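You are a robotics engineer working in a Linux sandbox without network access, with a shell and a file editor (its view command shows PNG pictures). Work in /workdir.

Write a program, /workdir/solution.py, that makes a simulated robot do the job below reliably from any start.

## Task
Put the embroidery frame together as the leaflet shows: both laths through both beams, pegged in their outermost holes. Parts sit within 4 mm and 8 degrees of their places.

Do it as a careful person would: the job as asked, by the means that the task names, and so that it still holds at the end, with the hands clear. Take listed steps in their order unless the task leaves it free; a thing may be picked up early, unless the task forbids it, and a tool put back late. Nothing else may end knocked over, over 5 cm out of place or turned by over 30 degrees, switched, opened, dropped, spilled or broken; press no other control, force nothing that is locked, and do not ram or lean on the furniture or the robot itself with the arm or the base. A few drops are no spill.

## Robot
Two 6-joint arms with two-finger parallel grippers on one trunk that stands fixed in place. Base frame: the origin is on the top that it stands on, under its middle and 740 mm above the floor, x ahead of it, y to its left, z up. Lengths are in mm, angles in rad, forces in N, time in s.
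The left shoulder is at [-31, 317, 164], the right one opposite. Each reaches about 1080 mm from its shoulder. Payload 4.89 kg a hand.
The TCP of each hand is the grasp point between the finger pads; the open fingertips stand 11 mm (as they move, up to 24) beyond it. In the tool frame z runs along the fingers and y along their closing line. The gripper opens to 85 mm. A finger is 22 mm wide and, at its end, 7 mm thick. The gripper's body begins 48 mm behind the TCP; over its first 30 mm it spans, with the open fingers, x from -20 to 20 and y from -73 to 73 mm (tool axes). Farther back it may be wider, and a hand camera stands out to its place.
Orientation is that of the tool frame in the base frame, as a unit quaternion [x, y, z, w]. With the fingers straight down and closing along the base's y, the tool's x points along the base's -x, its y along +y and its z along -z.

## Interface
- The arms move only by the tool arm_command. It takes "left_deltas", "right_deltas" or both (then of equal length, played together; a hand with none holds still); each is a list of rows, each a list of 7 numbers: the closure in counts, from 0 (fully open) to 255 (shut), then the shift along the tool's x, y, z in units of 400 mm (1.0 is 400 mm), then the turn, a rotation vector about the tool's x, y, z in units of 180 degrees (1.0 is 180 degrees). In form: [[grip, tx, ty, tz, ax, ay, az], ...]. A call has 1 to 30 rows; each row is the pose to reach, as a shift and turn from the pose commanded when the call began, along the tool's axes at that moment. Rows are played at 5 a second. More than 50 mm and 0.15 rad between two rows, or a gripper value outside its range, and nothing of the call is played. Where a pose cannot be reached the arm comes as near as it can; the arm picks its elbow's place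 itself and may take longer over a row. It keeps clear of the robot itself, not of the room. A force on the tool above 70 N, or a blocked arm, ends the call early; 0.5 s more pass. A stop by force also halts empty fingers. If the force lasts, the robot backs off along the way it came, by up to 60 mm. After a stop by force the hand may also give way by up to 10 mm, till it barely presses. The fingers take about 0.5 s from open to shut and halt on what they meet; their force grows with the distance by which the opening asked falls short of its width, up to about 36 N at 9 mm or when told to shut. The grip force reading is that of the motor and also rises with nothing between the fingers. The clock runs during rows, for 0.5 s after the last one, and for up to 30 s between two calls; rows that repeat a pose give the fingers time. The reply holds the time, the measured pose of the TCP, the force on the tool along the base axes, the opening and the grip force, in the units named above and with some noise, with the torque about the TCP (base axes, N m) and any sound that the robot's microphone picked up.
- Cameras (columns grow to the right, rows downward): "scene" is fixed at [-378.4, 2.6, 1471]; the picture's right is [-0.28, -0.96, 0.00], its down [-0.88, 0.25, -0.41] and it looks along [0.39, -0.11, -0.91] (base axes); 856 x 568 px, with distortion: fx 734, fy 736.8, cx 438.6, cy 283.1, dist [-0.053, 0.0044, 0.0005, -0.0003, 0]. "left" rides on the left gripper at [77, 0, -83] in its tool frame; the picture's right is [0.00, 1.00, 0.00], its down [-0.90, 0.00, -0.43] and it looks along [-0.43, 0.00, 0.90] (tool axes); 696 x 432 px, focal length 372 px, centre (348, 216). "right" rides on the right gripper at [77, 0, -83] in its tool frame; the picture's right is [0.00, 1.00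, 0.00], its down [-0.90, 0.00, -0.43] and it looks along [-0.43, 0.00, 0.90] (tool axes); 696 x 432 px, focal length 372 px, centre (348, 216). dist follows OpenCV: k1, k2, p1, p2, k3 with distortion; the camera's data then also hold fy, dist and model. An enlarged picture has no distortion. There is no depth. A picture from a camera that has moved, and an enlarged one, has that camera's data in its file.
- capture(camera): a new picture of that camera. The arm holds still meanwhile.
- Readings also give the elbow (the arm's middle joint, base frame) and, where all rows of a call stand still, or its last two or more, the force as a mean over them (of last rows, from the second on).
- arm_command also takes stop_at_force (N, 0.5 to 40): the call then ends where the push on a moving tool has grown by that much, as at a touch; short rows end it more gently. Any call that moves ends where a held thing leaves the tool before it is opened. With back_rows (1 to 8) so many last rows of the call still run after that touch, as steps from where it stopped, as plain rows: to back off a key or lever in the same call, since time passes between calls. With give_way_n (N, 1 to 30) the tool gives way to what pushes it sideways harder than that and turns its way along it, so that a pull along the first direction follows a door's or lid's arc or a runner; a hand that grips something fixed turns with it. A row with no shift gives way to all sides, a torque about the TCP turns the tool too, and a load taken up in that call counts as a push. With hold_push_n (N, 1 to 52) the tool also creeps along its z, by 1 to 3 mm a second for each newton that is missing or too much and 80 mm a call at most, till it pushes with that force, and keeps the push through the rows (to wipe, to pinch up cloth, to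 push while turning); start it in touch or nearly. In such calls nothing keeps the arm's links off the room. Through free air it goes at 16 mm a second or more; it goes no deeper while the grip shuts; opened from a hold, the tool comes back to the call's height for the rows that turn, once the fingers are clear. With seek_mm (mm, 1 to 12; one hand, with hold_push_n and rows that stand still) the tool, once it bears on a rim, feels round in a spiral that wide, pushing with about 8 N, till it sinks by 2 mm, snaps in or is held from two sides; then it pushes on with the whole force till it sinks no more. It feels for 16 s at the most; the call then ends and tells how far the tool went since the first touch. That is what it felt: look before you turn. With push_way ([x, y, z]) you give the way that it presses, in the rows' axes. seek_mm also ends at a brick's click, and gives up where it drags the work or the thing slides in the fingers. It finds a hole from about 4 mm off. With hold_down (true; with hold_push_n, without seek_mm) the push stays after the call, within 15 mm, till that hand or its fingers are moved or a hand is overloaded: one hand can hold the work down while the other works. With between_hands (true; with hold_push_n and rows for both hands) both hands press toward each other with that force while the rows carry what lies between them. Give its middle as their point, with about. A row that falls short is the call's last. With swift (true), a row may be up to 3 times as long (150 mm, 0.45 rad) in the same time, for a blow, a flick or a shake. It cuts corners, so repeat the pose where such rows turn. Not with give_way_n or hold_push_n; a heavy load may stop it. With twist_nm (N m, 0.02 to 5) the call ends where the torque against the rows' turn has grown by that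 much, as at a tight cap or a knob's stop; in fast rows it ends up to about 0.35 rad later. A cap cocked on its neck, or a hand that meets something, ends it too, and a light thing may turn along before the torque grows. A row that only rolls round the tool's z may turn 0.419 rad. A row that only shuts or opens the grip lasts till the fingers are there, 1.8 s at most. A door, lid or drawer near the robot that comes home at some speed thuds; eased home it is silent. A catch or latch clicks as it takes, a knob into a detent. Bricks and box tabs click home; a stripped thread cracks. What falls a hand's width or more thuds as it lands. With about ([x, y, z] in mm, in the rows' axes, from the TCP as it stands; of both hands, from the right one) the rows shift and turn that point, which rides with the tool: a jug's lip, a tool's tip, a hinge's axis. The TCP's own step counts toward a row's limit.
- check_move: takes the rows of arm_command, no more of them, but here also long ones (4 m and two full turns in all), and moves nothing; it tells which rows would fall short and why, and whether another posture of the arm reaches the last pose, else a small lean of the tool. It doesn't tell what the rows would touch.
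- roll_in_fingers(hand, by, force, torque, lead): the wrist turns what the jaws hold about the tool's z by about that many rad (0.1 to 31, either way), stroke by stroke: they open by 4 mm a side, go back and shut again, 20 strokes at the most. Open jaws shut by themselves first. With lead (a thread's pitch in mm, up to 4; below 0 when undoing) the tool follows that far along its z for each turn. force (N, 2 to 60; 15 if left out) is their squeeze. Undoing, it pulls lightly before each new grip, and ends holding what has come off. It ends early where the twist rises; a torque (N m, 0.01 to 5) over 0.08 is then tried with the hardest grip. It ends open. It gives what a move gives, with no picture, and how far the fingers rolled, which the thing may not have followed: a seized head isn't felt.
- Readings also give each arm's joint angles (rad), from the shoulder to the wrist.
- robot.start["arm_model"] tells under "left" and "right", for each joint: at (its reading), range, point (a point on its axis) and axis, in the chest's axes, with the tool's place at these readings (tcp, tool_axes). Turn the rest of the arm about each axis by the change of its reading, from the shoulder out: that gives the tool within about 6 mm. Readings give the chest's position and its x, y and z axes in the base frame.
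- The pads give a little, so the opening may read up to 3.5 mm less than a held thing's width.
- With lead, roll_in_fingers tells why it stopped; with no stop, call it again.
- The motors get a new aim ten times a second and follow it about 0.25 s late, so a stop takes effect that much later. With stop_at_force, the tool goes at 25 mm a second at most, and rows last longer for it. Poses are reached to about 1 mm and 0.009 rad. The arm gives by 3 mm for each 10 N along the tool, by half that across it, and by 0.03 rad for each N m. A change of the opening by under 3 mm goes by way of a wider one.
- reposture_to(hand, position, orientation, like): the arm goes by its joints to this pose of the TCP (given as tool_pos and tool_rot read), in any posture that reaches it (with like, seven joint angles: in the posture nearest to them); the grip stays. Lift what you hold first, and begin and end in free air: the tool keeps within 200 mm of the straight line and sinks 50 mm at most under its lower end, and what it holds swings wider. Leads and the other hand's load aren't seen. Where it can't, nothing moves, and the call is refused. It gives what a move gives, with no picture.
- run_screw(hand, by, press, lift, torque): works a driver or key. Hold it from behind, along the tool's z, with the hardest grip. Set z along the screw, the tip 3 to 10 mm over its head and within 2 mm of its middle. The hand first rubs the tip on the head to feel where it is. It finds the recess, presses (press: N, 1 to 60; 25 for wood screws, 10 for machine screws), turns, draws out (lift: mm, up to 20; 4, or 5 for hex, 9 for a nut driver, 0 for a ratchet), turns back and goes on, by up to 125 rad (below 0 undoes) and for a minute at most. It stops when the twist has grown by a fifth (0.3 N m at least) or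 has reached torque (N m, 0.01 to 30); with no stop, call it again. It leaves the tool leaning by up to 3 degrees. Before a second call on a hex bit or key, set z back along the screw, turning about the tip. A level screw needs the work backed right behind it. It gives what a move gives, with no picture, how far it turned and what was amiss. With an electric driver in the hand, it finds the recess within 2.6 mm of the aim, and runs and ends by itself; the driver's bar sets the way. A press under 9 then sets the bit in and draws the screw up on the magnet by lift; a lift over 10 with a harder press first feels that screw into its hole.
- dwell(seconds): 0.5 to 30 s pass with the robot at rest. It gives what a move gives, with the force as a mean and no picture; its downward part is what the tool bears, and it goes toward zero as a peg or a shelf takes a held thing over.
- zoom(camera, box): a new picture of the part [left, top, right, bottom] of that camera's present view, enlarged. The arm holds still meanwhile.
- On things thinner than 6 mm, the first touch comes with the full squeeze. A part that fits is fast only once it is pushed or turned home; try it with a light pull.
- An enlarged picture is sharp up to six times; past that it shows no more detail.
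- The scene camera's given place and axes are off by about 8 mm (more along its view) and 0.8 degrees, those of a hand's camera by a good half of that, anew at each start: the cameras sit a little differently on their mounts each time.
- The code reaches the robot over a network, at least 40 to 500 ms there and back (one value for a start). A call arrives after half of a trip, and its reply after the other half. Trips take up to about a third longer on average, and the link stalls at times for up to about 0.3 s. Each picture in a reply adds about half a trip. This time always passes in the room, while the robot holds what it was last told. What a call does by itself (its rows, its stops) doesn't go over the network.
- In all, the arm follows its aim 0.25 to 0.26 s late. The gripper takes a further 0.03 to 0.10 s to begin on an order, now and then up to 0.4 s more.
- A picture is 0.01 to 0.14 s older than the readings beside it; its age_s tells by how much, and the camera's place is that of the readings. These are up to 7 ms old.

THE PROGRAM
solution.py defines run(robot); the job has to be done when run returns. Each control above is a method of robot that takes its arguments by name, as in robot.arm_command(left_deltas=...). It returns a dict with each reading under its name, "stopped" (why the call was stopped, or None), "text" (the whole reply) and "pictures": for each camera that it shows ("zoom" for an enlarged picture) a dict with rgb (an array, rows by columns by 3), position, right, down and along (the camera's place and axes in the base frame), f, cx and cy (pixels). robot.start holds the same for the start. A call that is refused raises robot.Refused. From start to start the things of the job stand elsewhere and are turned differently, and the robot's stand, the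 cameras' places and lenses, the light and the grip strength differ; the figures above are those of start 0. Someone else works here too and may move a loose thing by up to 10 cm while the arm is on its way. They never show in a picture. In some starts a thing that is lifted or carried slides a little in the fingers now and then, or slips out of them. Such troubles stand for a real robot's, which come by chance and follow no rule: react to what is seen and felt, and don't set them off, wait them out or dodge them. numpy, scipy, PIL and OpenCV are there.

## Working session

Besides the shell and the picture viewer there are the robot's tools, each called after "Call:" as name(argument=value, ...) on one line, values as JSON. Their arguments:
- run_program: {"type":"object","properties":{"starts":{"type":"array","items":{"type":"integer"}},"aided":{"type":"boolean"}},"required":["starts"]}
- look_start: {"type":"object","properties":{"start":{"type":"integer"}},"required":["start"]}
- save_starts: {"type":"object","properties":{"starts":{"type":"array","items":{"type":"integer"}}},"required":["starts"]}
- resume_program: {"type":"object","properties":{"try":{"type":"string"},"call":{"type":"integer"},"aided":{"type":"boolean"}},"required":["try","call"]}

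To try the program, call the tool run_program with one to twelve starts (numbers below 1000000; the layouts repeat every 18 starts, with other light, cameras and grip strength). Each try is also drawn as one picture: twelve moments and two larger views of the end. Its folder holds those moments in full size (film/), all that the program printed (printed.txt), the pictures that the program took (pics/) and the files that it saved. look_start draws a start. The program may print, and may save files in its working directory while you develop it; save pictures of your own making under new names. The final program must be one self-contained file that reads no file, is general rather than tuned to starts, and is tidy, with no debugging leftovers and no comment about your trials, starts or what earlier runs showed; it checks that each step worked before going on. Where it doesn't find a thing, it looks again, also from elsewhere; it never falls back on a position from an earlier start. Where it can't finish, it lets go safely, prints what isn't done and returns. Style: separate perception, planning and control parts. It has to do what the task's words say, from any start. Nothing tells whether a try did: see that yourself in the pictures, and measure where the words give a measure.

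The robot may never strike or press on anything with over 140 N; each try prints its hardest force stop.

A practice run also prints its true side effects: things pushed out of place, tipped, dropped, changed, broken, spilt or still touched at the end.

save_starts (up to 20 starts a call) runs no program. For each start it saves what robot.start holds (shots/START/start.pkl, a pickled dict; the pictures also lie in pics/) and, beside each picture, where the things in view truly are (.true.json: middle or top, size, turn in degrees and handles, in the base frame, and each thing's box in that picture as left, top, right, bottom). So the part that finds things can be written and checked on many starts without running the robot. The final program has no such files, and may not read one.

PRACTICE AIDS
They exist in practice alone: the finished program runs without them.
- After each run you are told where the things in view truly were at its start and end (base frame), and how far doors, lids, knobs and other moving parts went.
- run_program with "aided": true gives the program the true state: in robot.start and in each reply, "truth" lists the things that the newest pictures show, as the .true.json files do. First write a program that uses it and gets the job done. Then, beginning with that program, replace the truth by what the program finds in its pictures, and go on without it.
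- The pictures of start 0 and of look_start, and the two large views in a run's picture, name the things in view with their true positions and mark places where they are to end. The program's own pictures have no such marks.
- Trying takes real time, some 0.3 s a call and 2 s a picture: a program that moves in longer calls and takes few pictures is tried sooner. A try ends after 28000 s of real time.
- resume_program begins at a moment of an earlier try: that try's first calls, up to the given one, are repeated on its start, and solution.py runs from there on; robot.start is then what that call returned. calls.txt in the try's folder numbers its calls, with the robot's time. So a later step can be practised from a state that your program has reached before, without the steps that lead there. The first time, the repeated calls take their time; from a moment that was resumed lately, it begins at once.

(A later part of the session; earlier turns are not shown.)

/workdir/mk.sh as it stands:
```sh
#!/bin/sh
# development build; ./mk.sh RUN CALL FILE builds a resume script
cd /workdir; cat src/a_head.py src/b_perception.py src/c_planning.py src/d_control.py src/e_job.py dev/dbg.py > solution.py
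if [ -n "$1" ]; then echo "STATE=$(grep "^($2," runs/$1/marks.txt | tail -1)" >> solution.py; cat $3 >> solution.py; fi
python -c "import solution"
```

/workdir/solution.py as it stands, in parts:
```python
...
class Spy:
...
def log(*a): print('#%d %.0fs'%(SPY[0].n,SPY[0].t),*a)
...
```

```bash
cd /workdir; cat runs/032_start1/printed.txt | cut -c1-230; ls shots; cat dev/mont.py dev/t_perc.py
```

```text
#0 0s MARK 0
#17 33s cal 0.1637674801577244 [ 4.63 -0.12  1.17 -0.    0.    0.01]
#17 33s MARK 1
#19 37s beams (82.68 149.06 -21.02d z26.0) (127.45 298.26 1.17d z26.0) rel [-11.73 155.33] <82 149 13 y-111 t0> <127 298 13 y-89 t0>
#25 46s held (82.91 151.17 -21.23d z26.0) (82.68 149.06 -21.02d z26.0)
#32 56s beams (101.04 156.08 0.13d z26.0) (127.29 298.14 1.17d z26.0) rel [ 26.57 142.  ] <101 156 13 y-90 t0> <127 298 13 y-89 t0>
#38 65s held (127.03 298.74 1.28d z26.0) (127.29 298.14 1.17d z26.0)
#45 75s beams (100.97 156.25 0.11d z26.0) (100.11 225.80 0.07d z26.0) rel [-0.73 69.55] <101 156 13 y-90 t0> <100 226 13 y-90 t0>
#52 84s held (100.06 226.37 -0.01d z26.0) (100.11 225.80 0.07d z26.0)
#57 91s beams (100.94 156.05 0.12d z26.0) (101.22 214.22 -0.03d z26.0) rel [ 0.41 58.17] <101 156 13 y-90 t0> <101 214 13 y-90 t0>
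#65 108s beams (101.04 151.33 0.11d z26.0) (101.16 183.35 0.10d z26.0) rel [ 0.18 32.02] <101 151 13 y-90 t0> <101 183 13 y-90 t0>
#65 108s MARK 2
#75 133s sight (100.69 151.50 0.32d z26.0) (100.50 183.54 0.36d z26.0) [array([195.59, 152.03]), array([195.43, 184.02])] <101 152 13 y-90 t0> <101 184 13 y-90 t0>
#83 145s lath (108.23 -211.72 0.02d z28.0) (108.05 -211.01 -0.13d z28.0) [0.31 0.51 0.52 | 0.14 0.13 -0.16]
#86 152s track [ 0.09 -0.12  0.39] [0.45 0.   0.05]
#90 156s ready [-0.13 -0.30 -0.88 | -0.17 0.08 0.29] [-0.15 -0.28 -0.7 ]
#91 158s STOP right [195.90 0.10 27.70 | -89.83 30.18 0.29] for [195.83 11.09 28.23 | -89.65 30.16 0.03] stopped in row 4 (right hand): the force on the tool changed by as much as was asked; the  [ 0.2 -0.9  0.5]
#91 158s enter False 1.5234719225336697 11.303111651757504 [ 0.2 -0.9  0.5]
#93 159s track [-0.04 -0.05  0.68] [0.36 0.   0.22]
#96 163s ready [-0.28 -0.28 -0.00 | -0.17 0.20 0.29] [-0.3  -0.23  1.69]
#97 165s enter True 11.326832419344548 14.363034172238297 [-0.8  0.8 -2. ]
#98 169s through True 84.12510268633844 14.563388613545566 [ 2.6 -1.4 -2.8]
#102 173s depth 84.009370415559 (194.75 95.04 -90.47d z16.0) <108 -160 24 y-90 t0> <195 95 12 y180 t1>
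#107 180s level [-0.3  0.9  1.1] [0.02, 0.0, 0.06]
#109 182s stroke 84.01527335400078 [0.3 0.1 0.3]
#113 186s depth 84.13780733774533 (194.96 95.17 -90.41d z16.0) <108 -160 24 y-90 t0> <195 95 12 y180 t1>
#121 196s level [ 1.6  0.1 -0.3] [-0.01, 0.01, -0.05]
#123 198s stroke 82.61422847743245 [ 1.3 -0.1 -0.3]
#127 202s depth 83.12972242273403 (194.91 94.15 -90.14d z16.0) <108 -160 24 y-90 t0> <195 94 12 y180 t1>
#127 202s MARK 3
#131 211s OFF left [0.96 1.64 6.82 | 0.66 -0.12 0.24]
#140 235s sight (123.42 226.70 9.77d z26.0) (117.96 258.30 9.75d z26.0) [array([ 29.35, 210.59]), array([ 23.97, 242.18])] <123 227 13 y-80 t0> <117 258 13 y-80 t0>
#151 251s lath (108.10 -159.79 -0.00d z28.0) (108.12 -159.47 0.07d z28.0) [0.18 0.08 -0.75 | 0.10 0.13 0.09]
#154 258s track [ 0.05 -0.05  0.22] [ 0.2   0.04 -0.  ]
#158 263s ready [-0.53 0.07 -1.07 | -0.19 -0.10 0.21] [-0.42  0.06 -1.23]
#159 265s enter True 12.931856488094972 13.140690907528652 [-0.1 -0.7  0.1]
#160 267s through True 41.7514640809446 13.640690907528652 [-0.7 -0.5 -0.7]
#164 271s depth 41.95106551663521 (45.76 112.93 -80.31d z16.0) <45 112 10 y-170 t2> <226 184 12 y-171 t1>
#171 280s level [-0.2 -0.2 -0.2] [0.0, -0.02, 0.01]
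#173 284s stroke 82.44601806428417 [-1.4  0.3  2.8]
#177 288s depth 82.11375514661802 (40.16 152.72 -79.96d z16.0) <40 153 12 y-170 t1> <226 184 12 y-171 t1>
#177 288s MARK 4
#185 308s beams (136.91 244.41 0.27d z26.0) (136.79 276.44 0.29d z26.0) rel [ 0.03 32.03] <137 245 13 y-90 t0> <137 277 13 y-90 t0>
#185 308s MARK 5
#197 325s peg [ 183.03 -269.98] None [0.57 0.17 -0.69 | 0.21 0.43 -0.14] <33 -270 32 y90 t0> <83 -270 32 y90 t0> <133 -270 32 y90 t0> <184 -270 32 y90 t0>
#198 327s lifted [-0.1 -0.2 -1.1] 14.7
#201 334s hole [232.06 276.86] [231.79 276.91] tip [252.34 266.36  43.52] <33 -270 32 y90 t0> <83 -270 32 y90 t0> <133 -270 32 y90 t0> <253 266 65 y-30 t0>
#207 344s STOP right [239.80 274.20 53.90 | -30.36 30.44 -0.15] for [239.20 272.69 50.25 | -30.38 30.61 0.20] stopped in row 17 (right hand): the force on the tool changed by as much as was asked; the [-0.5  0.3  1.2]
#207 344s    in [0.65 1.64 2.1 ] [-0.5  0.3  1.2]
#210 347s seated [233.02 278.19] [232.06 276.86] <33 -270 32 y90 t0> <83 -270 32 y90 t0> <133 -270 32 y90 t0> <233 278 24 y-30 t0>
#210 347s MARK 6
#223 366s peg [ 133.68 -270.  ] None [-0.28 -0.02 0.11 | -0.07 0.25 -0.07] <33 -270 32 y90 t0> <83 -270 32 y90 t0> <134 -270 32 y90 t0> <233 278 24 y-30 t0>
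#224 369s lifted [-0.2 -0.2 -0.4] 14.9
#227 376s hole [ 42.34 276.05] [ 41.79 275.96] tip [ 60.68 266.24  42.73] <33 -270 32 y90 t0> <83 -269 32 y90 t0> <61 266 65 y-30 t0> <233 278 24 y-30 t0>
#233 386s STOP right [50.90 273.00 54.50 | -29.79 30.31 -0.34] for [50.24 271.79 50.36 | -29.96 30.50 -0.12] stopped in row 17 (right hand): the force on the tool changed by as much as was asked; the [0.6 0.7 0.1]
#233 386s    in [1.64 1.25 1.91] [0.6 0.7 0.1]
#236 388s seated [ 44.48 276.94] [ 42.34 276.05] <33 -270 32 y90 t0> <83 -269 32 y90 t0> <44 277 24 y-30 t0> <234 278 24 y-31 t0>
#236 388s MARK 7
#238 391s beams (137.73 244.53 0.24d z26.0) (138.86 277.32 0.29d z26.0) rel [ 1.27 32.79] <137 245 13 y-90 t0> <139 277 13 y-90 t0>
#242 397s STOP right [138.40 251.30 49.80 | 0.46 -0.00 -0.23] for [137.79 249.59 46.00 | 0.04 0.11 0.22] stopped in row 5 (right hand): the force on the tool changed by as much as was asked; the  [ 0.3 -0.6  0.7]
#243 401s dragged [0.  5.9 8.9] [1.79 -18.73 -0.10 | -0.13 -0.23 -0.46]
#247 407s beams (138.21 224.62 2.85d z26.0) (137.07 266.70 1.99d z26.0) rel [ 0.95 42.09] <138 224 13 y-87 t0> <137 267 13 y-88 t0>
#252 414s STOP right [138.40 230.00 49.70 | 2.86 -0.01 -0.23] for [138.25 229.65 43.22 | 2.82 0.34 -0.02] stopped in row 4 (right hand): the force on the tool changed by as much as was asked; the  [0.2 1.  1.2]
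#253 418s dragged [-1.2  2.4  6.7] [2.08 -20.61 -0.10 | 0.13 -0.01 -0.57]
#257 423s beams (139.92 206.07 4.54d z26.0) (137.12 256.60 4.74d z26.0) rel [ 1.21 50.6 ] <140 206 13 y-85 t0> <137 256 13 y-85 t0>
#265 434s held None (137.12 256.60 4.74d z26.0)
#271 442s beams (139.64 206.07 4.53d z26.0) (136.87 275.22 -0.00d z26.0) rel [ 2.7  69.15] <140 206 13 y-85 t0> <137 275 13 y-90 t0>
#278 451s held (139.60 206.42 4.47d z26.0) (139.64 206.07 4.53d z26.0)
#286 463s beams (136.43 94.34 0.11d z26.0) (137.10 275.21 -0.04d z26.0) rel [  1.02 180.86] <136 94 13 y-90 t0> <137 275 13 y-90 t0>
#292 472s held (136.25 95.28 0.06d z26.0) (136.43 94.34 0.11d z26.0)
#300 482s beams (136.92 95.51 0.03d z26.0) (137.11 275.16 -0.03d z26.0) rel [  0.29 179.64] <137 95 13 y-90 t0> <137 275 13 y-90 t0>
#300 482s MARK 8
#310 497s peg [  83.21 -269.2 ] None [0.49 0.18 -0.49 | -0.08 -0.16 -0.31] <33 -270 32 y90 t0> <84 -270 32 y90 t0> <41 274 24 y15 t0> <232 274 24 y-45 t0>
#311 499s lifted [-0.4  0.   0.4] 14.7
#314 506s hole None [231.92  95.56] tip [252.33  85.66  42.98] <33 -269 32 y90 t0> <252 86 64 y-29 t0> <41 274 24 y15 t0> <232 274 24 y-45 t0>
#320 516s STOP right [238.50 91.40 54.20 | -29.69 29.67 -0.17] for [238.53 91.07 50.49 | -30.03 29.80 0.04] stopped in row 17 (right hand): the force on the tool changed by as much as was asked; the [ 1.1  0.  -0.3]
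#320 516s    in [-0.42 -0.    2.17] [ 1.1  0.  -0.3]
#323 519s seated [231.41  95.32] [231.92  95.56] <33 -269 32 y90 t0> <231 96 24 y-29 t0> <41 275 24 y15 t0> <232 275 24 y-45 t0>
#323 519s MARK 9
#327 528s NOT FOUND a peg [108.00 -250.00 120.00 | 90.00 32.00 0.00]
#336 539s peg [  33.06 -269.35] None [0.44 -0.27 -0.59 | -0.18 -0.00 0.05] <33 -270 32 y90 t0> <231 96 24 y-29 t0> <41 275 24 y15 t0> <232 275 24 y-45 t0>
#337 541s lifted [ 0.1 -0.5 -0.7] 14.8
#340 549s hole [40.92 95.28] [41.92 95.46] tip [60.79 85.32 42.68] <61 85 64 y-29 t0> <231 96 24 y-29 t0> <41 275 24 y15 t0> <232 275 24 y-45 t0>
#346 559s STOP right [46.90 91.80 54.10 | -30.17 30.13 0.07] for [47.53 92.02 51.32 | -30.27 30.00 0.08] stopped in row 17 (right hand): the force on the tool changed by as much as was asked; the [ 0.  -0.1  0.6]
#346 559s    in [-0.95  0.47  2.22] [ 0.  -0.1  0.6]
#349 562s seated [40.76 95.52] [40.92 95.28] <40 96 24 y-30 t0> <231 96 24 y-29 t0> <41 275 24 y15 t0> <232 275 24 y-45 t0>
#349 562s MARK 10
#351 564s beams (135.85 95.83 -0.07d z26.0) (137.03 275.57 0.05d z26.0) rel [  0.97 179.74] <136 96 13 y-90 t0> <137 275 13 y-90 t0>
#356 571s held (136.52 96.30 -0.07d z26.0) (135.85 95.83 -0.07d z26.0)
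#362 580s beams (136.74 94.80 -0.01d z26.0) (136.54 274.65 -0.01d z26.0) rel [ -0.24 179.85] <137 95 13 y-90 t0> <137 275 13 y-90 t0>
0
1
10
11
12
13
14
15
16
17
2
3
4
5
6
7
8
9
import sys
from PIL import Image, ImageDraw
out=sys.argv[1]; cols=int(sys.argv[2]); fs=sys.argv[3:]
ims=[Image.open(f).convert('RGB') for f in fs]
w=max(i.width for i in ims); h=max(i.height for i in ims)
M=Image.new('RGB',(w*cols,h*((len(ims)+cols-1)//cols)))
for k,(i,f) in enumerate(zip(ims,fs)):
    ImageDraw.Draw(i).text((3,3),f.split('/')[-1],fill=(255,0,255))
    M.paste(i,((k%cols)*w,(k//cols)*h))
if M.width>1900: M=M.resize((1900,M.height*1900//M.width))
M.save(out)
import sys,pickle,time,numpy as np
exec(open('/workdir/src/a_head.py').read()+open('/workdir/src/b_perception.py').read())
np.set_printoptions(precision=2,suppress=True,linewidth=200)
AREA=(-100,340,-340,380)
for s in sys.argv[1:]:
    S=pickle.load(open(f'/workdir/runs/{s}/survey.pkl','rb'))
    cam=Camera(S[0][1],S[0][2]); V=[View(v[1],cam,v[2]) for v in S if v[0]=='right']
    t=time.time(); r=calibrate(V,AREA); m1=cam.mount.copy(); r2=calibrate(V,AREA)
    print(s,'misfit',round(r,3),round(r2,3),'mount',m1[:3],m1[3:]*1000,cam.mount[:3],cam.mount[3:]*1000,'t',round(time.time()-t,1))
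    for k,v in enumerate(V):
        B=sorted(find_beams(v,AREA),key=lambda b:b.centre[1]); L=sorted(find_laths(v,28.,AREA),key=lambda b:b.centre[1]); P=sorted(find_pegs(v,53.,AREA),key=lambda p:p[0])
        f=lambda b:'(%.2f %.2f %.2f)'%(*b.centre,np.degrees(b.facing(0).angle))
        print('  ',k,'B',*map(f,B),'L',*map(f,L),'P',*['(%.1f %.1f)'%tuple(p) for p in P])
```

View /workdir/start0/pics/000_scene.png

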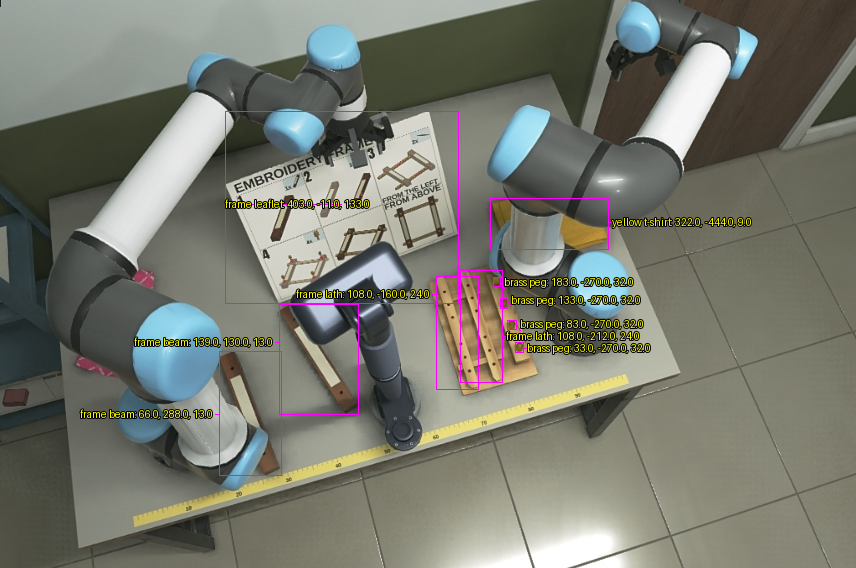

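```bash
cd /workdir; ls pics | head; ls runs | tr '\n' ' '; ls runs/032_start4/pics | tail -12; python dev/mont.py dev/m1.png 2 runs/032_start4/pics/249_right.png runs/032_start4/pics/251_right.png runs/032_start4/pics/221_right.png runs/032_start4/pics/223_right.png; ls runs/*/pics/*zoom*png | head
```

```text
002_start2 003_start2 004_start2 005_start2 006_start2 007_start0 007_start3 008_start1 008_start11 008_start12 008_start17 008_start4 008_start7 009_start1 009_start7 010_start7 011_start1 011_start7 012_start7 013_start4 014_start4 014_start7 015_start4 016_start4 017_start14 017_start16 017_start4 017_start9 018_start4 019_start4 020_start4 021_start9 022_start16 022_start9 023_start16 023_start9 024_start16 025_start16 026_start16 026_start9 027_start16 028_start16 029_start16 030_start16 031_start16 032_start0 032_start1 032_start2 032_start3 032_start4 032_start5 262_right.json
262_right.png
271_right.json
271_right.png
276_right.json
276_right.png
285_right.json
285_right.png
289_right.json
289_right.png
292_right.json
292_right.pngTraceback (most recent call last):
  File "/workdir/dev/mont.py", line 4, in <module>
    ims=[Image.open(f).convert('RGB') for f in fs]
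         ~~~~~~~~~~^^^
    fp = builtins.open(filename, "rb")
FileNotFoundError: [Errno 2] No such file or directory: 'runs/032_start4/pics/249_right.png'
ls: cannot access 'runs/*/pics/*zoom*png': No such file or directory
```

View /workdir/dev/m1.png

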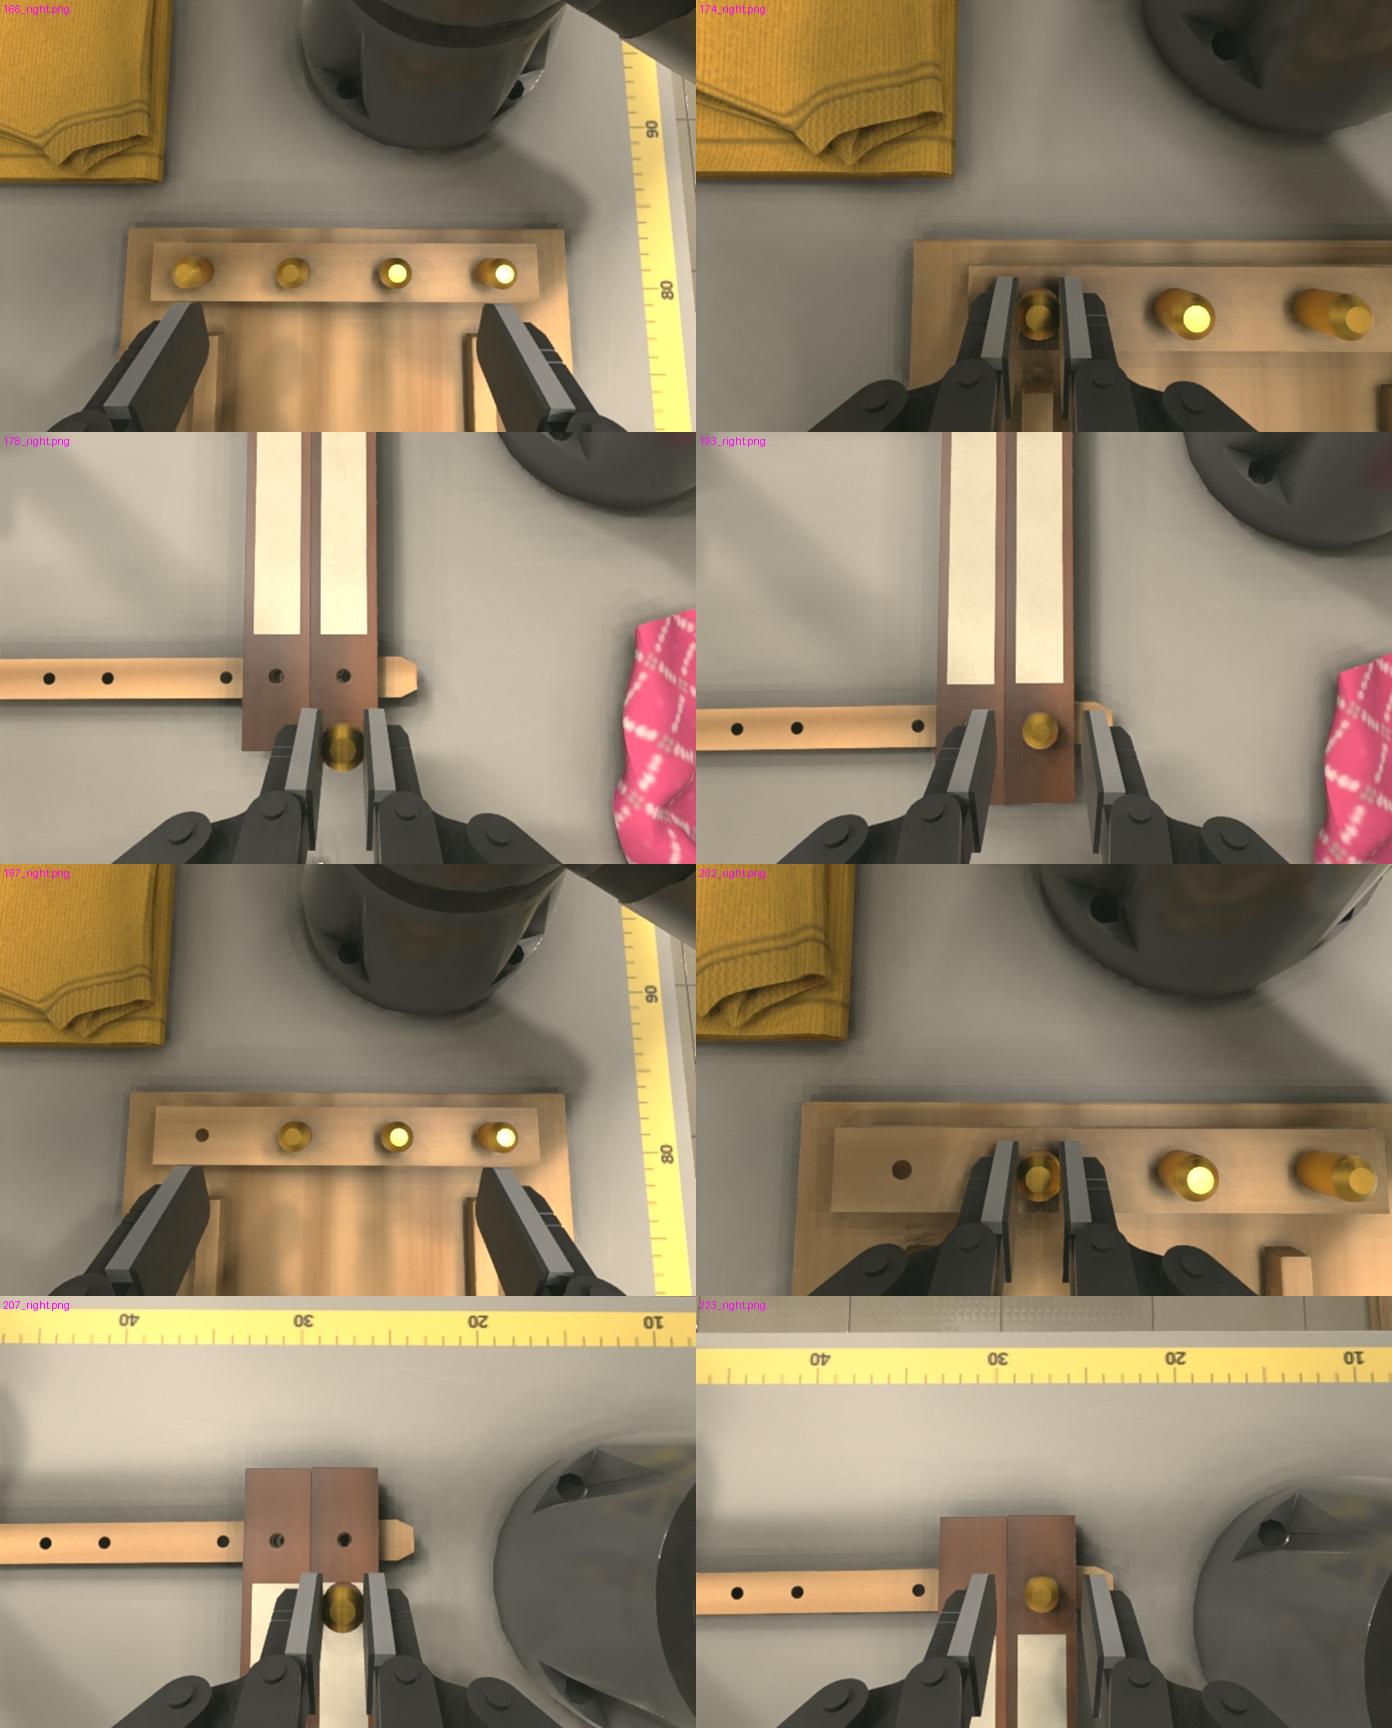

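```bash
cd /workdir; ls runs/032_start4/pics/*.png | tail -12; python dev/mont.py dev/m1.png 2 runs/032_start4/pics/{289,292}_right.png $(ls runs/032_start4/pics/*_right.png | tail -8 | head -2); python - <<'E'
from PIL import Image
im=Image.open('/workdir/start0/pics/000_scene.png'); 
import pickle
S=pickle.load(open('/workdir/shots/0/start.pkl','rb'))
Image.fromarray(S['pictures']['scene']['rgb']).crop((215,100,470,310)).resize((1275,1050),Image.LANCZOS).save('/workdir/dev/leaf.png')
E
cat shots/0/pics/*scene.true.json | head -c 3000
```

```text
runs/032_start4/pics/227_right.png
runs/032_start4/pics/229_right.png
runs/032_start4/pics/239_right.png
runs/032_start4/pics/247_right.png
runs/032_start4/pics/255_right.png
runs/032_start4/pics/260_right.png
runs/032_start4/pics/262_right.png
runs/032_start4/pics/271_right.png
runs/032_start4/pics/276_right.png
runs/032_start4/pics/285_right.png
runs/032_start4/pics/289_right.png
runs/032_start4/pics/292_right.png
{"time_s": 0.0, "things": [{"name": "frame beam", "centre": [139.0, 130.0, 13.0], "size": [32.0, 260.0, 26.0], "yaw": -72.0, "tilt": 0, "foot_top_z": [0.0, 26.0], "box": [279, 304, 358, 414]}, {"name": "frame beam", "centre": [66.0, 288.0, 13.0], "size": [32.0, 260.0, 26.0], "yaw": -81.0, "tilt": 0, "foot_top_z": [0.0, 26.0], "box": [219, 351, 281, 475]}, {"name": "frame lath", "centre": [108.0, -160.0, 24.0], "size": [20.0, 250.0, 8.0], "yaw": -90.0, "tilt": 0, "foot_top_z": [20.0, 28.0], "box": [436, 276, 478, 389]}, {"name": "frame lath", "centre": [108.0, -212.0, 24.0], "size": [20.0, 250.0, 8.0], "yaw": -90.0, "tilt": 0, "foot_top_z": [20.0, 28.0], "box": [460, 270, 502, 382]}, {"name": "brass peg", "centre": [33.0, -270.0, 32.0], "size": [15.0, 15.0, 43.0], "yaw": 90.0, "tilt": 0, "foot_top_z": [10.0, 53.0],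 "box": [515, 342, 523, 352]}, {"name": "brass peg", "centre": [83.0, -270.0, 32.0], "size": [15.0, 15.0, 43.0], "yaw": 90.0, "tilt": 0, "foot_top_z": [10.0, 53.0], "box": [507, 320, 516, 329]}, {"name": "brass peg", "centre": [133.0, -270.0, 32.0], "size": [15.0, 15.0, 43.0], "yaw": 90.0, "tilt": 0, "foot_top_z": [10.0, 53.0], "box": [500, 298, 507, 308]}, {"name": "brass peg", "centre": [183.0, -270.0, 32.0], "size": [15.0, 15.0, 43.0], "yaw": 90.0, "tilt": 0, "foot_top_z": [10.0, 53.0], "box": [493, 277, 500, 286]}, {"name": "frame leaflet", "centre": [403.0, -11.0, 133.0], "size": [420.0, 193.0, 265.0], "yaw": -83.0, "tilt": 0, "foot_top_z": [0.0, 265.0], "box": [225, 111, 458, 303]}, {"name": "yellow t-shirt", "centre": [322.0, -444.0, 9.0], "corners": [[222.0, -323.0, 2.0], [225.0, -542.0, 11.0], [424.0, -528.0, 6.0], [388.0, -323.0, 2.0]], "top_z": 26.0, "own_corners": [[388.0, -323.0, 2.0], [381.0, -325.0, 16.0], [459.0, -425.0, 9.0], [468.0, -435.0, 10.0]], "lies_open": 0.32, "neck": [226.0, -347.0, 23.0], "box": [490, 198, 608, 249]}]}
```

View /workdir/dev/m1.png

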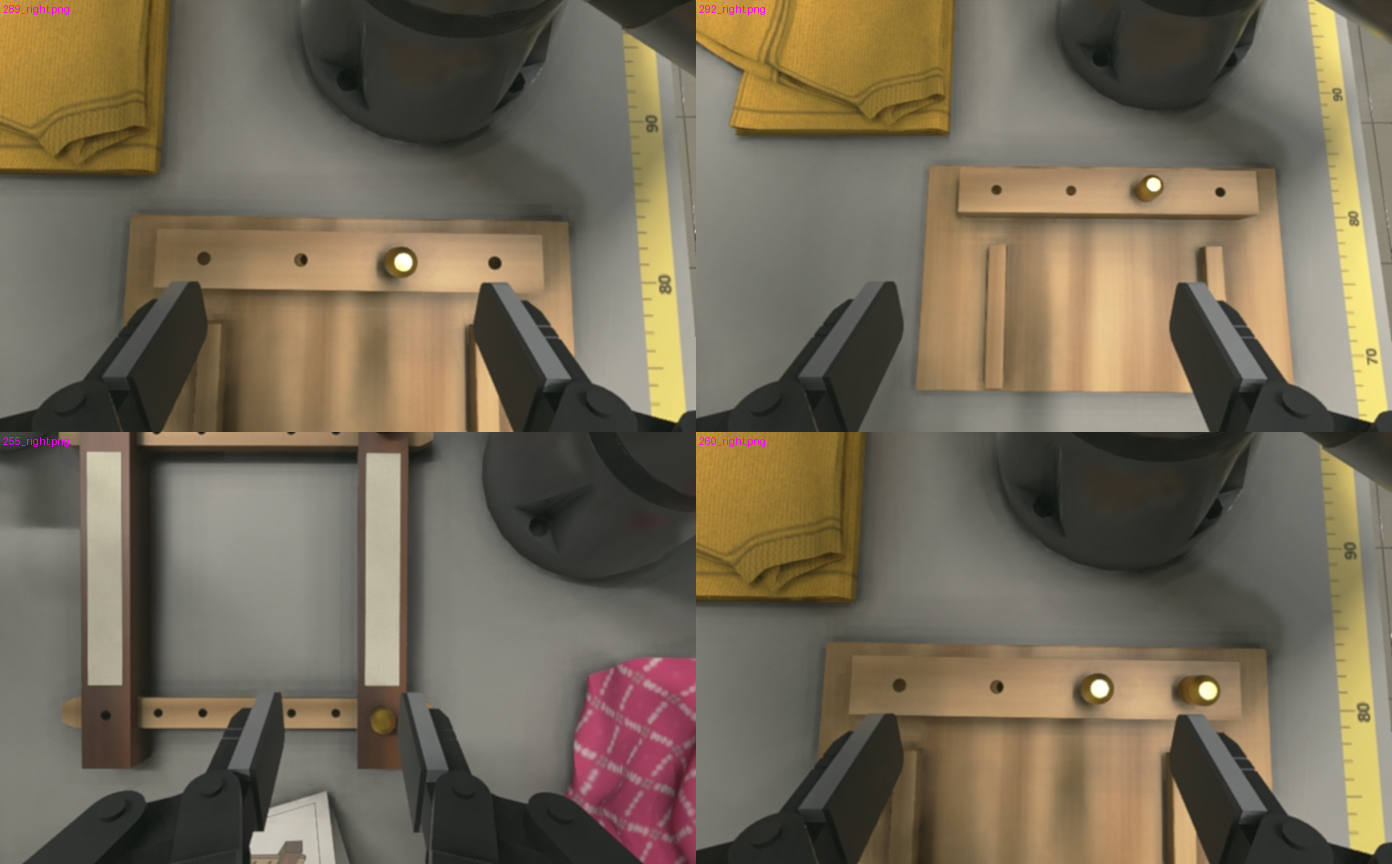

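View /workdir/dev/leaf.png

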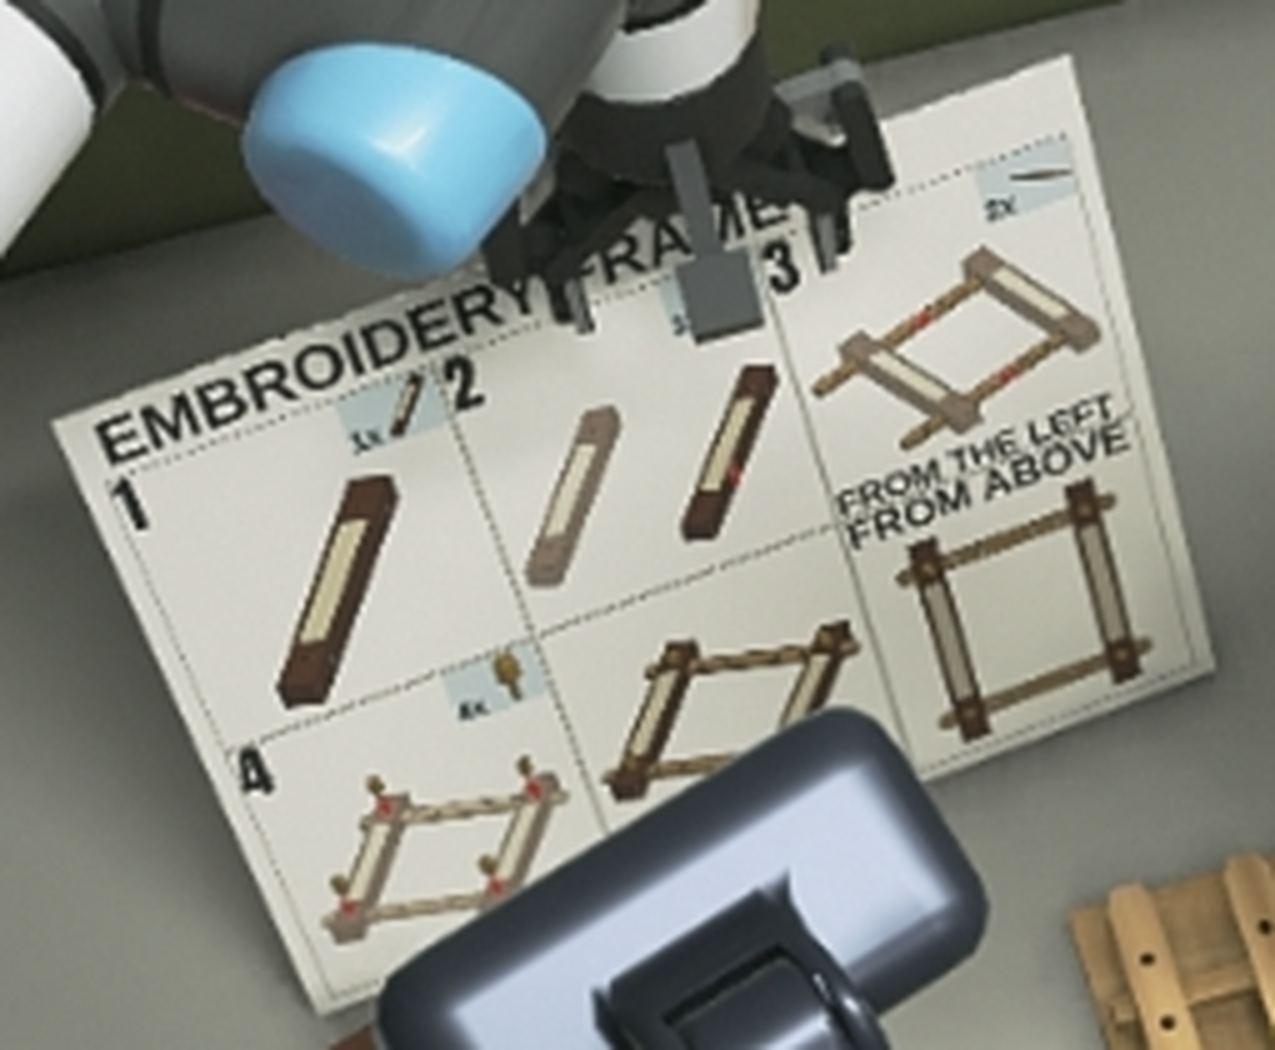

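```bash
cd /workdir; cat > dev/watch.py <<'E'

_old=Spy.__getattr__
LEAF=[None]
def _new(s,k):
    g=_old(s,k)
    if k!='arm_command': return g
    def h(**kw):
        o=g(**kw)
        rows=list(kw.get('left_deltas') or kw.get('right_deltas'))
        if np.abs(np.array(rows)[:,1:4]).max()*400>40:
            T=s._r.capture(camera='scene').get('truth'); T=T['things'] if isinstance(T,dict) else T
            L=[(t['centre'],t['yaw'],t['tilt']) for t in T if 'leaflet' in t['name']]
            if L and L!=LEAF[0]:
                log('LEAFLET',L,list(kw)[0],o['left_tool_pos'],o['right_tool_pos']); LEAF[0]=L
        return o
    return h
Spy.__getattr__=_new
E
./mk.sh; cat dev/watch.py >> solution.py
```

```text
(no output)
```

Call:
run_program(starts=[0,1], aided=true)

```text
start 0: the program crashed; ended at 241 s after 171 calls; force stops 0; side effects: frame beam a is still touched; frame beam b is still touched; picture: runs/033_start0/film.png
truly, at the start (base frame, mm): frame beam middle [139.0, 130.0, 13.0], turned -72.0 degrees; frame beam middle [66.0, 288.0, 13.0], turned -81.0 degrees; frame lath middle [108.0, -160.0, 24.0], turned -90.0 degrees; frame lath middle [108.0, -212.0, 24.0], turned -90.0 degrees; brass peg middle [33.0, -270.0, 32.0], turned 90.0 degrees; brass peg middle [83.0, -270.0, 32.0], turned 90.0 degrees; brass peg middle [133.0, -270.0, 32.0], turned 90.0 degrees; brass peg middle [183.0, -270.0, 32.0], turned 90.0 degrees; frame leaflet middle [403.0, -11.0, 133.0], turned -83.0 degrees; yellow t-shirt middle [322.0, -444.0, 9.0], its own corners (two of the hem, then the upper outer ends) [[388.0, -323.0, 2.0], [381.0, -325.0, 16.0], [459.0, -425.0, 9.0], [468.0, -435.0, 10.0]], the middle of its top edge [226.0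, -347.0, 23.0], 32% lying open
truly, at the end (base frame, mm): frame beam middle [121.0, 226.0, 13.0], turned -80.0 degrees; frame beam middle [115.0, 257.0, 13.0], turned -80.0 degrees; frame lath middle [138.0, -139.0, 19.0], turned -109.0 degrees; frame lath middle [223.0, 185.0, 12.0], turned -171.0 degrees; brass peg middle [83.0, -270.0, 32.0], turned 90.0 degrees; brass peg middle [133.0, -270.0, 32.0], turned 90.0 degrees; brass peg middle [183.0, -270.0, 32.0], turned 90.0 degrees; lath board middle [108.0, -215.0, 17.0], turned -90.0 degrees; frame leaflet middle [403.0, -11.0, 133.0], turned -83.0 degrees; pink scarf middle [345.0, 508.0, 18.0], its own corners [[384.0, 483.0, 1.0], [445.0, 590.0, 1.0], [250.0, 601.0, 1.0], [216.0, 441.0, 1.0]], 37% lying open; yellow t-shirt middle [322.0, -444.0, 9.0], its own corners (two of the hem, then the upper outer ends) [[388.0, -323.0, 2.0], [381.0, -325.0, 16.0], [459.0, -425.0, 9.0], [468.0, -435.0, 10.0]], the middle of its top edge [226.0, -347.0, 23.0], 32% lying open
#72 124s beams (96.73 152.18 0.08d z26.0) (96.54 184.31 0.01d z26.0) rel [-0.15 32.13] <97 152 13 y-90 t0> <96 185 13 y-90 t0>
#72 124s MARK 2
#81 149s sight (96.12 151.78 0.17d z26.0) (95.98 183.73 0.21d z26.0) [array([190.89, 152.11]), array([190.98, 184.01])] <96 152 13 y-90 t0> <96 184 13 y-90 t0>
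#92 166s lath (107.92 -212.12 0.04d z28.0) (108.05 -212.43 0.17d z28.0) [-0.18 -0.29 0.32 | -0.13 -0.45 -0.09]
#95 172s track [ 0.17 -0.11  0.33] [-0.4  -0.    0.01]
#97 176s ready [-0.31 0.18 -0.18 | -0.31 0.04 0.11] [ 0.26  0.19 -0.07]
#98 178s enter True 11.148742385584505 14.449500683696844 [ 1.6 -0.3 -1.6]
#99 181s through True 82.49093073876216 14.374536365283248 [ 1.  -0.1 -2.4]
#103 186s depth 82.55857683371742 (190.07 93.63 -90.54d z16.0) <108 -160 24 y-90 t0> <190 93 12 y179 t1>
#103 186s MARK 3
#116 220s sight (120.80 226.31 9.90d z26.0) (115.26 257.87 9.92d z26.0) [array([ 26.76, 210.  ]), array([ 21.21, 241.44])] <121 226 13 y-80 t0> <115 258 13 y-80 t0>
#127 236s lath (107.83 -160.08 0.09d z28.0) (107.82 -160.13 -0.19d z28.0) [0.45 0.24 -0.15 | -0.09 0.02 -0.00]
#129 240s STOP right [145.00 -84.60 75.10 | -42.73 27.98 0.26] for [45.62 100.81 39.60 | -80.09 28.02 0.00] stopped in row 9 (right hand): the held thing left the tool; the commanded pose is now the [ 0.  -0.3  1.1]
Traceback (most recent call last):
  File "solution.py", line 1068, in run
    Assembly(robot).work()
    ~~~~~~~~~~~~~~~~~~~~^^
  File "solution.py", line 1063, in work
    step(*arguments)
    ~~~~^^^^^^^^^^^^
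  File "solution.py", line 969, in fit_lath
    self.set_lath(threading, self.thread_lath(threading))
                             ~~~~~~~~~~~~~~~~^^^^^^^^^^^
  File "solution.py", line 908, in thread_lath
    hand.travel(*(pose_at(x, y, lifted[2], yaw, threading.lean) for x, y, yaw in threading.way_round),
    ~~~~~~~~~~~^^^^^^^^^^^^^^^^^^^^^^^^^^^^^^^^^^^^^^^^^^^^^^^^^^^^^^^^^^^^^^^^^^^^^^^^^^^^^^^^^^^^^^^
  File "solution.py", line 647, in travel
    raise Trouble(f"the {self.name} arm did not get to {np.round(goals[-1][:3])}")
<run_path>.Trouble: the right arm did not get to [ 46. 101.  40.]

start 1: the program crashed; ended at 183 s after 141 calls; force stops 0; side effects: none; picture: runs/033_start1/film.png
truly, at the start (base frame, mm): frame beam middle [82.0, 149.0, 13.0], turned -111.0 degrees; frame beam middle [127.0, 298.0, 13.0], turned -89.0 degrees; frame lath middle [108.0, -160.0, 24.0], turned -90.0 degrees; frame lath middle [108.0, -212.0, 24.0], turned -90.0 degrees; brass peg middle [33.0, -270.0, 32.0], turned 90.0 degrees; brass peg middle [83.0, -270.0, 32.0], turned 90.0 degrees; brass peg middle [133.0, -270.0, 32.0], turned 90.0 degrees; brass peg middle [183.0, -270.0, 32.0], turned 90.0 degrees; frame leaflet middle [410.0, 156.0, 133.0], turned -98.0 degrees; yellow t-shirt middle [322.0, -444.0, 9.0], its own corners (two of the hem, then the upper outer ends) [[388.0, -323.0, 2.0], [381.0, -324.0, 16.0], [459.0, -425.0, 9.0], [468.0, -435.0, 10.0]], the middle of its top edge [226.0, -347.0, 23.0], 32% lying open
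truly, at the end (base frame, mm): frame beam middle [99.0, 154.0, 13.0], turned -90.0 degrees; frame beam middle [99.0, 186.0, 13.0], turned -90.0 degrees; frame lath middle [108.0, -160.0, 24.0], turned -90.0 degrees; frame lath middle [108.0, -212.0, 24.0], turned -90.0 degrees; brass peg middle [33.0, -270.0, 32.0], turned 90.0 degrees; brass peg middle [83.0, -270.0, 32.0], turned 90.0 degrees; brass peg middle [133.0, -270.0, 32.0], turned 90.0 degrees; brass peg middle [183.0, -270.0, 32.0], turned 90.0 degrees; lath board middle [108.0, -215.0, 17.0], turned -90.0 degrees; frame leaflet middle [410.0, 156.0, 133.0], turned -98.0 degrees; disc middle [168.0, 180.0, -325.0], turned 90.0 degrees; disc middle [168.0, 240.0, -325.0], turned 90.0 degrees; yellow t-shirt middle [322.0, -444.0, 9.0], its own corners (two of the hem, then the upper outer ends) [[388.0, -323.0, 2.0], [381.0, -324.0, 16.0], [459.0, -425.0, 9.0], [468.0, -435.0, 10.0]], the middle of its top edge [226.0, -347.0, 23.0], 32% lying open; black thumb nut middle [228.0, 240.0, -320.0], turned 90.0 degrees; brass pressure washer middle [168.0, 300.0, -323.0], turned 90.0 degrees; peg board middle [198.0, 240.0, -332.0], turned -90.0 degrees
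 [([410.0, 156.0, 133.0], -98.0, 0)] right_deltas [-301.6, 250.5, 352.3] [276.2, -152.5, 349.0]
#17 36s cal 0.15957996372840189 [ 4.4   0.19  1.77 -0.    0.    0.01]
#17 36s MARK 1
#19 39s beams (82.75 148.61 -20.86d z26.0) (127.18 297.80 1.29d z26.0) rel [-11.62 155.23] <82 149 13 y-111 t0> <127 298 13 y-89 t0>
#26 49s held (82.96 148.71 -20.77d z26.0) (82.75 148.61 -20.86d z26.0)
#32 59s beams (99.43 156.41 0.30d z26.0) (127.14 297.83 1.30d z26.0) rel [ 28.46 141.27] <99 157 13 y-90 t0> <127 298 13 y-89 t0>
#38 68s held (127.67 298.31 1.47d z26.0) (127.14 297.83 1.30d z26.0)
#45 78s beams (99.44 156.47 0.30d z26.0) (98.52 226.00 0.22d z26.0) rel [-0.55 69.53] <99 157 13 y-90 t0> <98 226 13 y-90 t0>
#52 88s held (98.76 225.93 0.16d z26.0) (98.52 226.00 0.22d z26.0)
#58 96s beams (99.39 156.41 0.30d z26.0) (98.86 213.94 0.50d z26.0) rel [-0.23 57.53] <99 157 13 y-90 t0> <99 214 13 y-90 t0>
#66 114s beams (99.38 156.48 0.29d z26.0) (70.51 291.78 1.39d z26.0) rel [-28.18 135.44] <99 157 13 y-90 t0> <71 292 13 y-89 t0>
#73 124s held None (70.51 291.78 1.39d z26.0)
#79 133s beams (99.45 156.68 0.29d z26.0) (98.85 227.25 0.57d z26.0) rel [-0.24 70.57] <99 157 13 y-90 t0> <99 227 13 y-90 t0>
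#85 142s held (99.08 226.90 0.59d z26.0) (98.85 227.25 0.57d z26.0)
#91 150s beams (99.41 156.47 0.31d z26.0) (99.22 214.59 0.22d z26.0) rel [ 0.13 58.12] <99 157 13 y-90 t0> <99 215 13 y-90 t0>
#99 168s beams (99.35 153.93 0.39d z26.0) (99.16 185.89 0.39d z26.0) rel [ 0.03 31.96] <99 154 13 y-90 t0> <99 186 13 y-90 t0>
#99 168s MARK 2
#105 182s STOP left [80.20 169.80 26.60 | 0.23 0.34 0.34] for [79.61 170.63 15.62 | 0.60 -0.24 -0.23] None [ 0.4 -1.  -0.3]
Traceback (most recent call last):
  File "solution.py", line 1068, in run
    Assembly(robot).work()
    ~~~~~~~~~~~~~~~~~~~~^^
  File "solution.py", line 1063, in work
    step(*arguments)
    ~~~~^^^^^^^^^^^^
  File "solution.py", line 967, in fit_lath
    self.hold_pair(threading)
    ~~~~~~~~~~~~~~^^^^^^^^^^^
  File "solution.py", line 827, in hold_pair
    hand.lower_to(grip, within=1.5)
    ~~~~~~~~~~~~~^^^^^^^^^^^^^^^^^^
  File "solution.py", line 673, in lower_to
    raise Trouble(f"the {self.name} hand did not come down to its place")
<run_path>.Trouble: the left hand did not come down to its place
```

```bash
cd /workdir; grep -B2 -A2 LEAFLET runs/033_start*/printed.txt | cut -c1-220
```

```text
runs/033_start0/printed.txt-#0 0s MARK 0
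runs/033_start0/printed.txt:#2 11s LEAFLET [([403.0, -11.0, 133.0], -83.0, 0)] right_deltas [-300.4, 248.2, 349.4] [279.0, -147.8, 348.8]
runs/033_start0/printed.txt-#16 34s cal 0.17577019929831547 [-3.4  -1.68  0.57 -0.01 -0.   -0.01]
runs/033_start0/printed.txt-#16 34s MARK 1
--
runs/033_start1/printed.txt-#0 0s MARK 0
runs/033_start1/printed.txt:#3 12s LEAFLET [([410.0, 156.0, 133.0], -98.0, 0)] right_deltas [-301.6, 250.5, 352.3] [276.2, -152.5, 349.0]
runs/033_start1/printed.txt-#17 36s cal 0.15957996372840189 [ 4.4   0.19  1.77 -0.    0.    0.01]
runs/033_start1/printed.txt-#17 36s MARK 1
```

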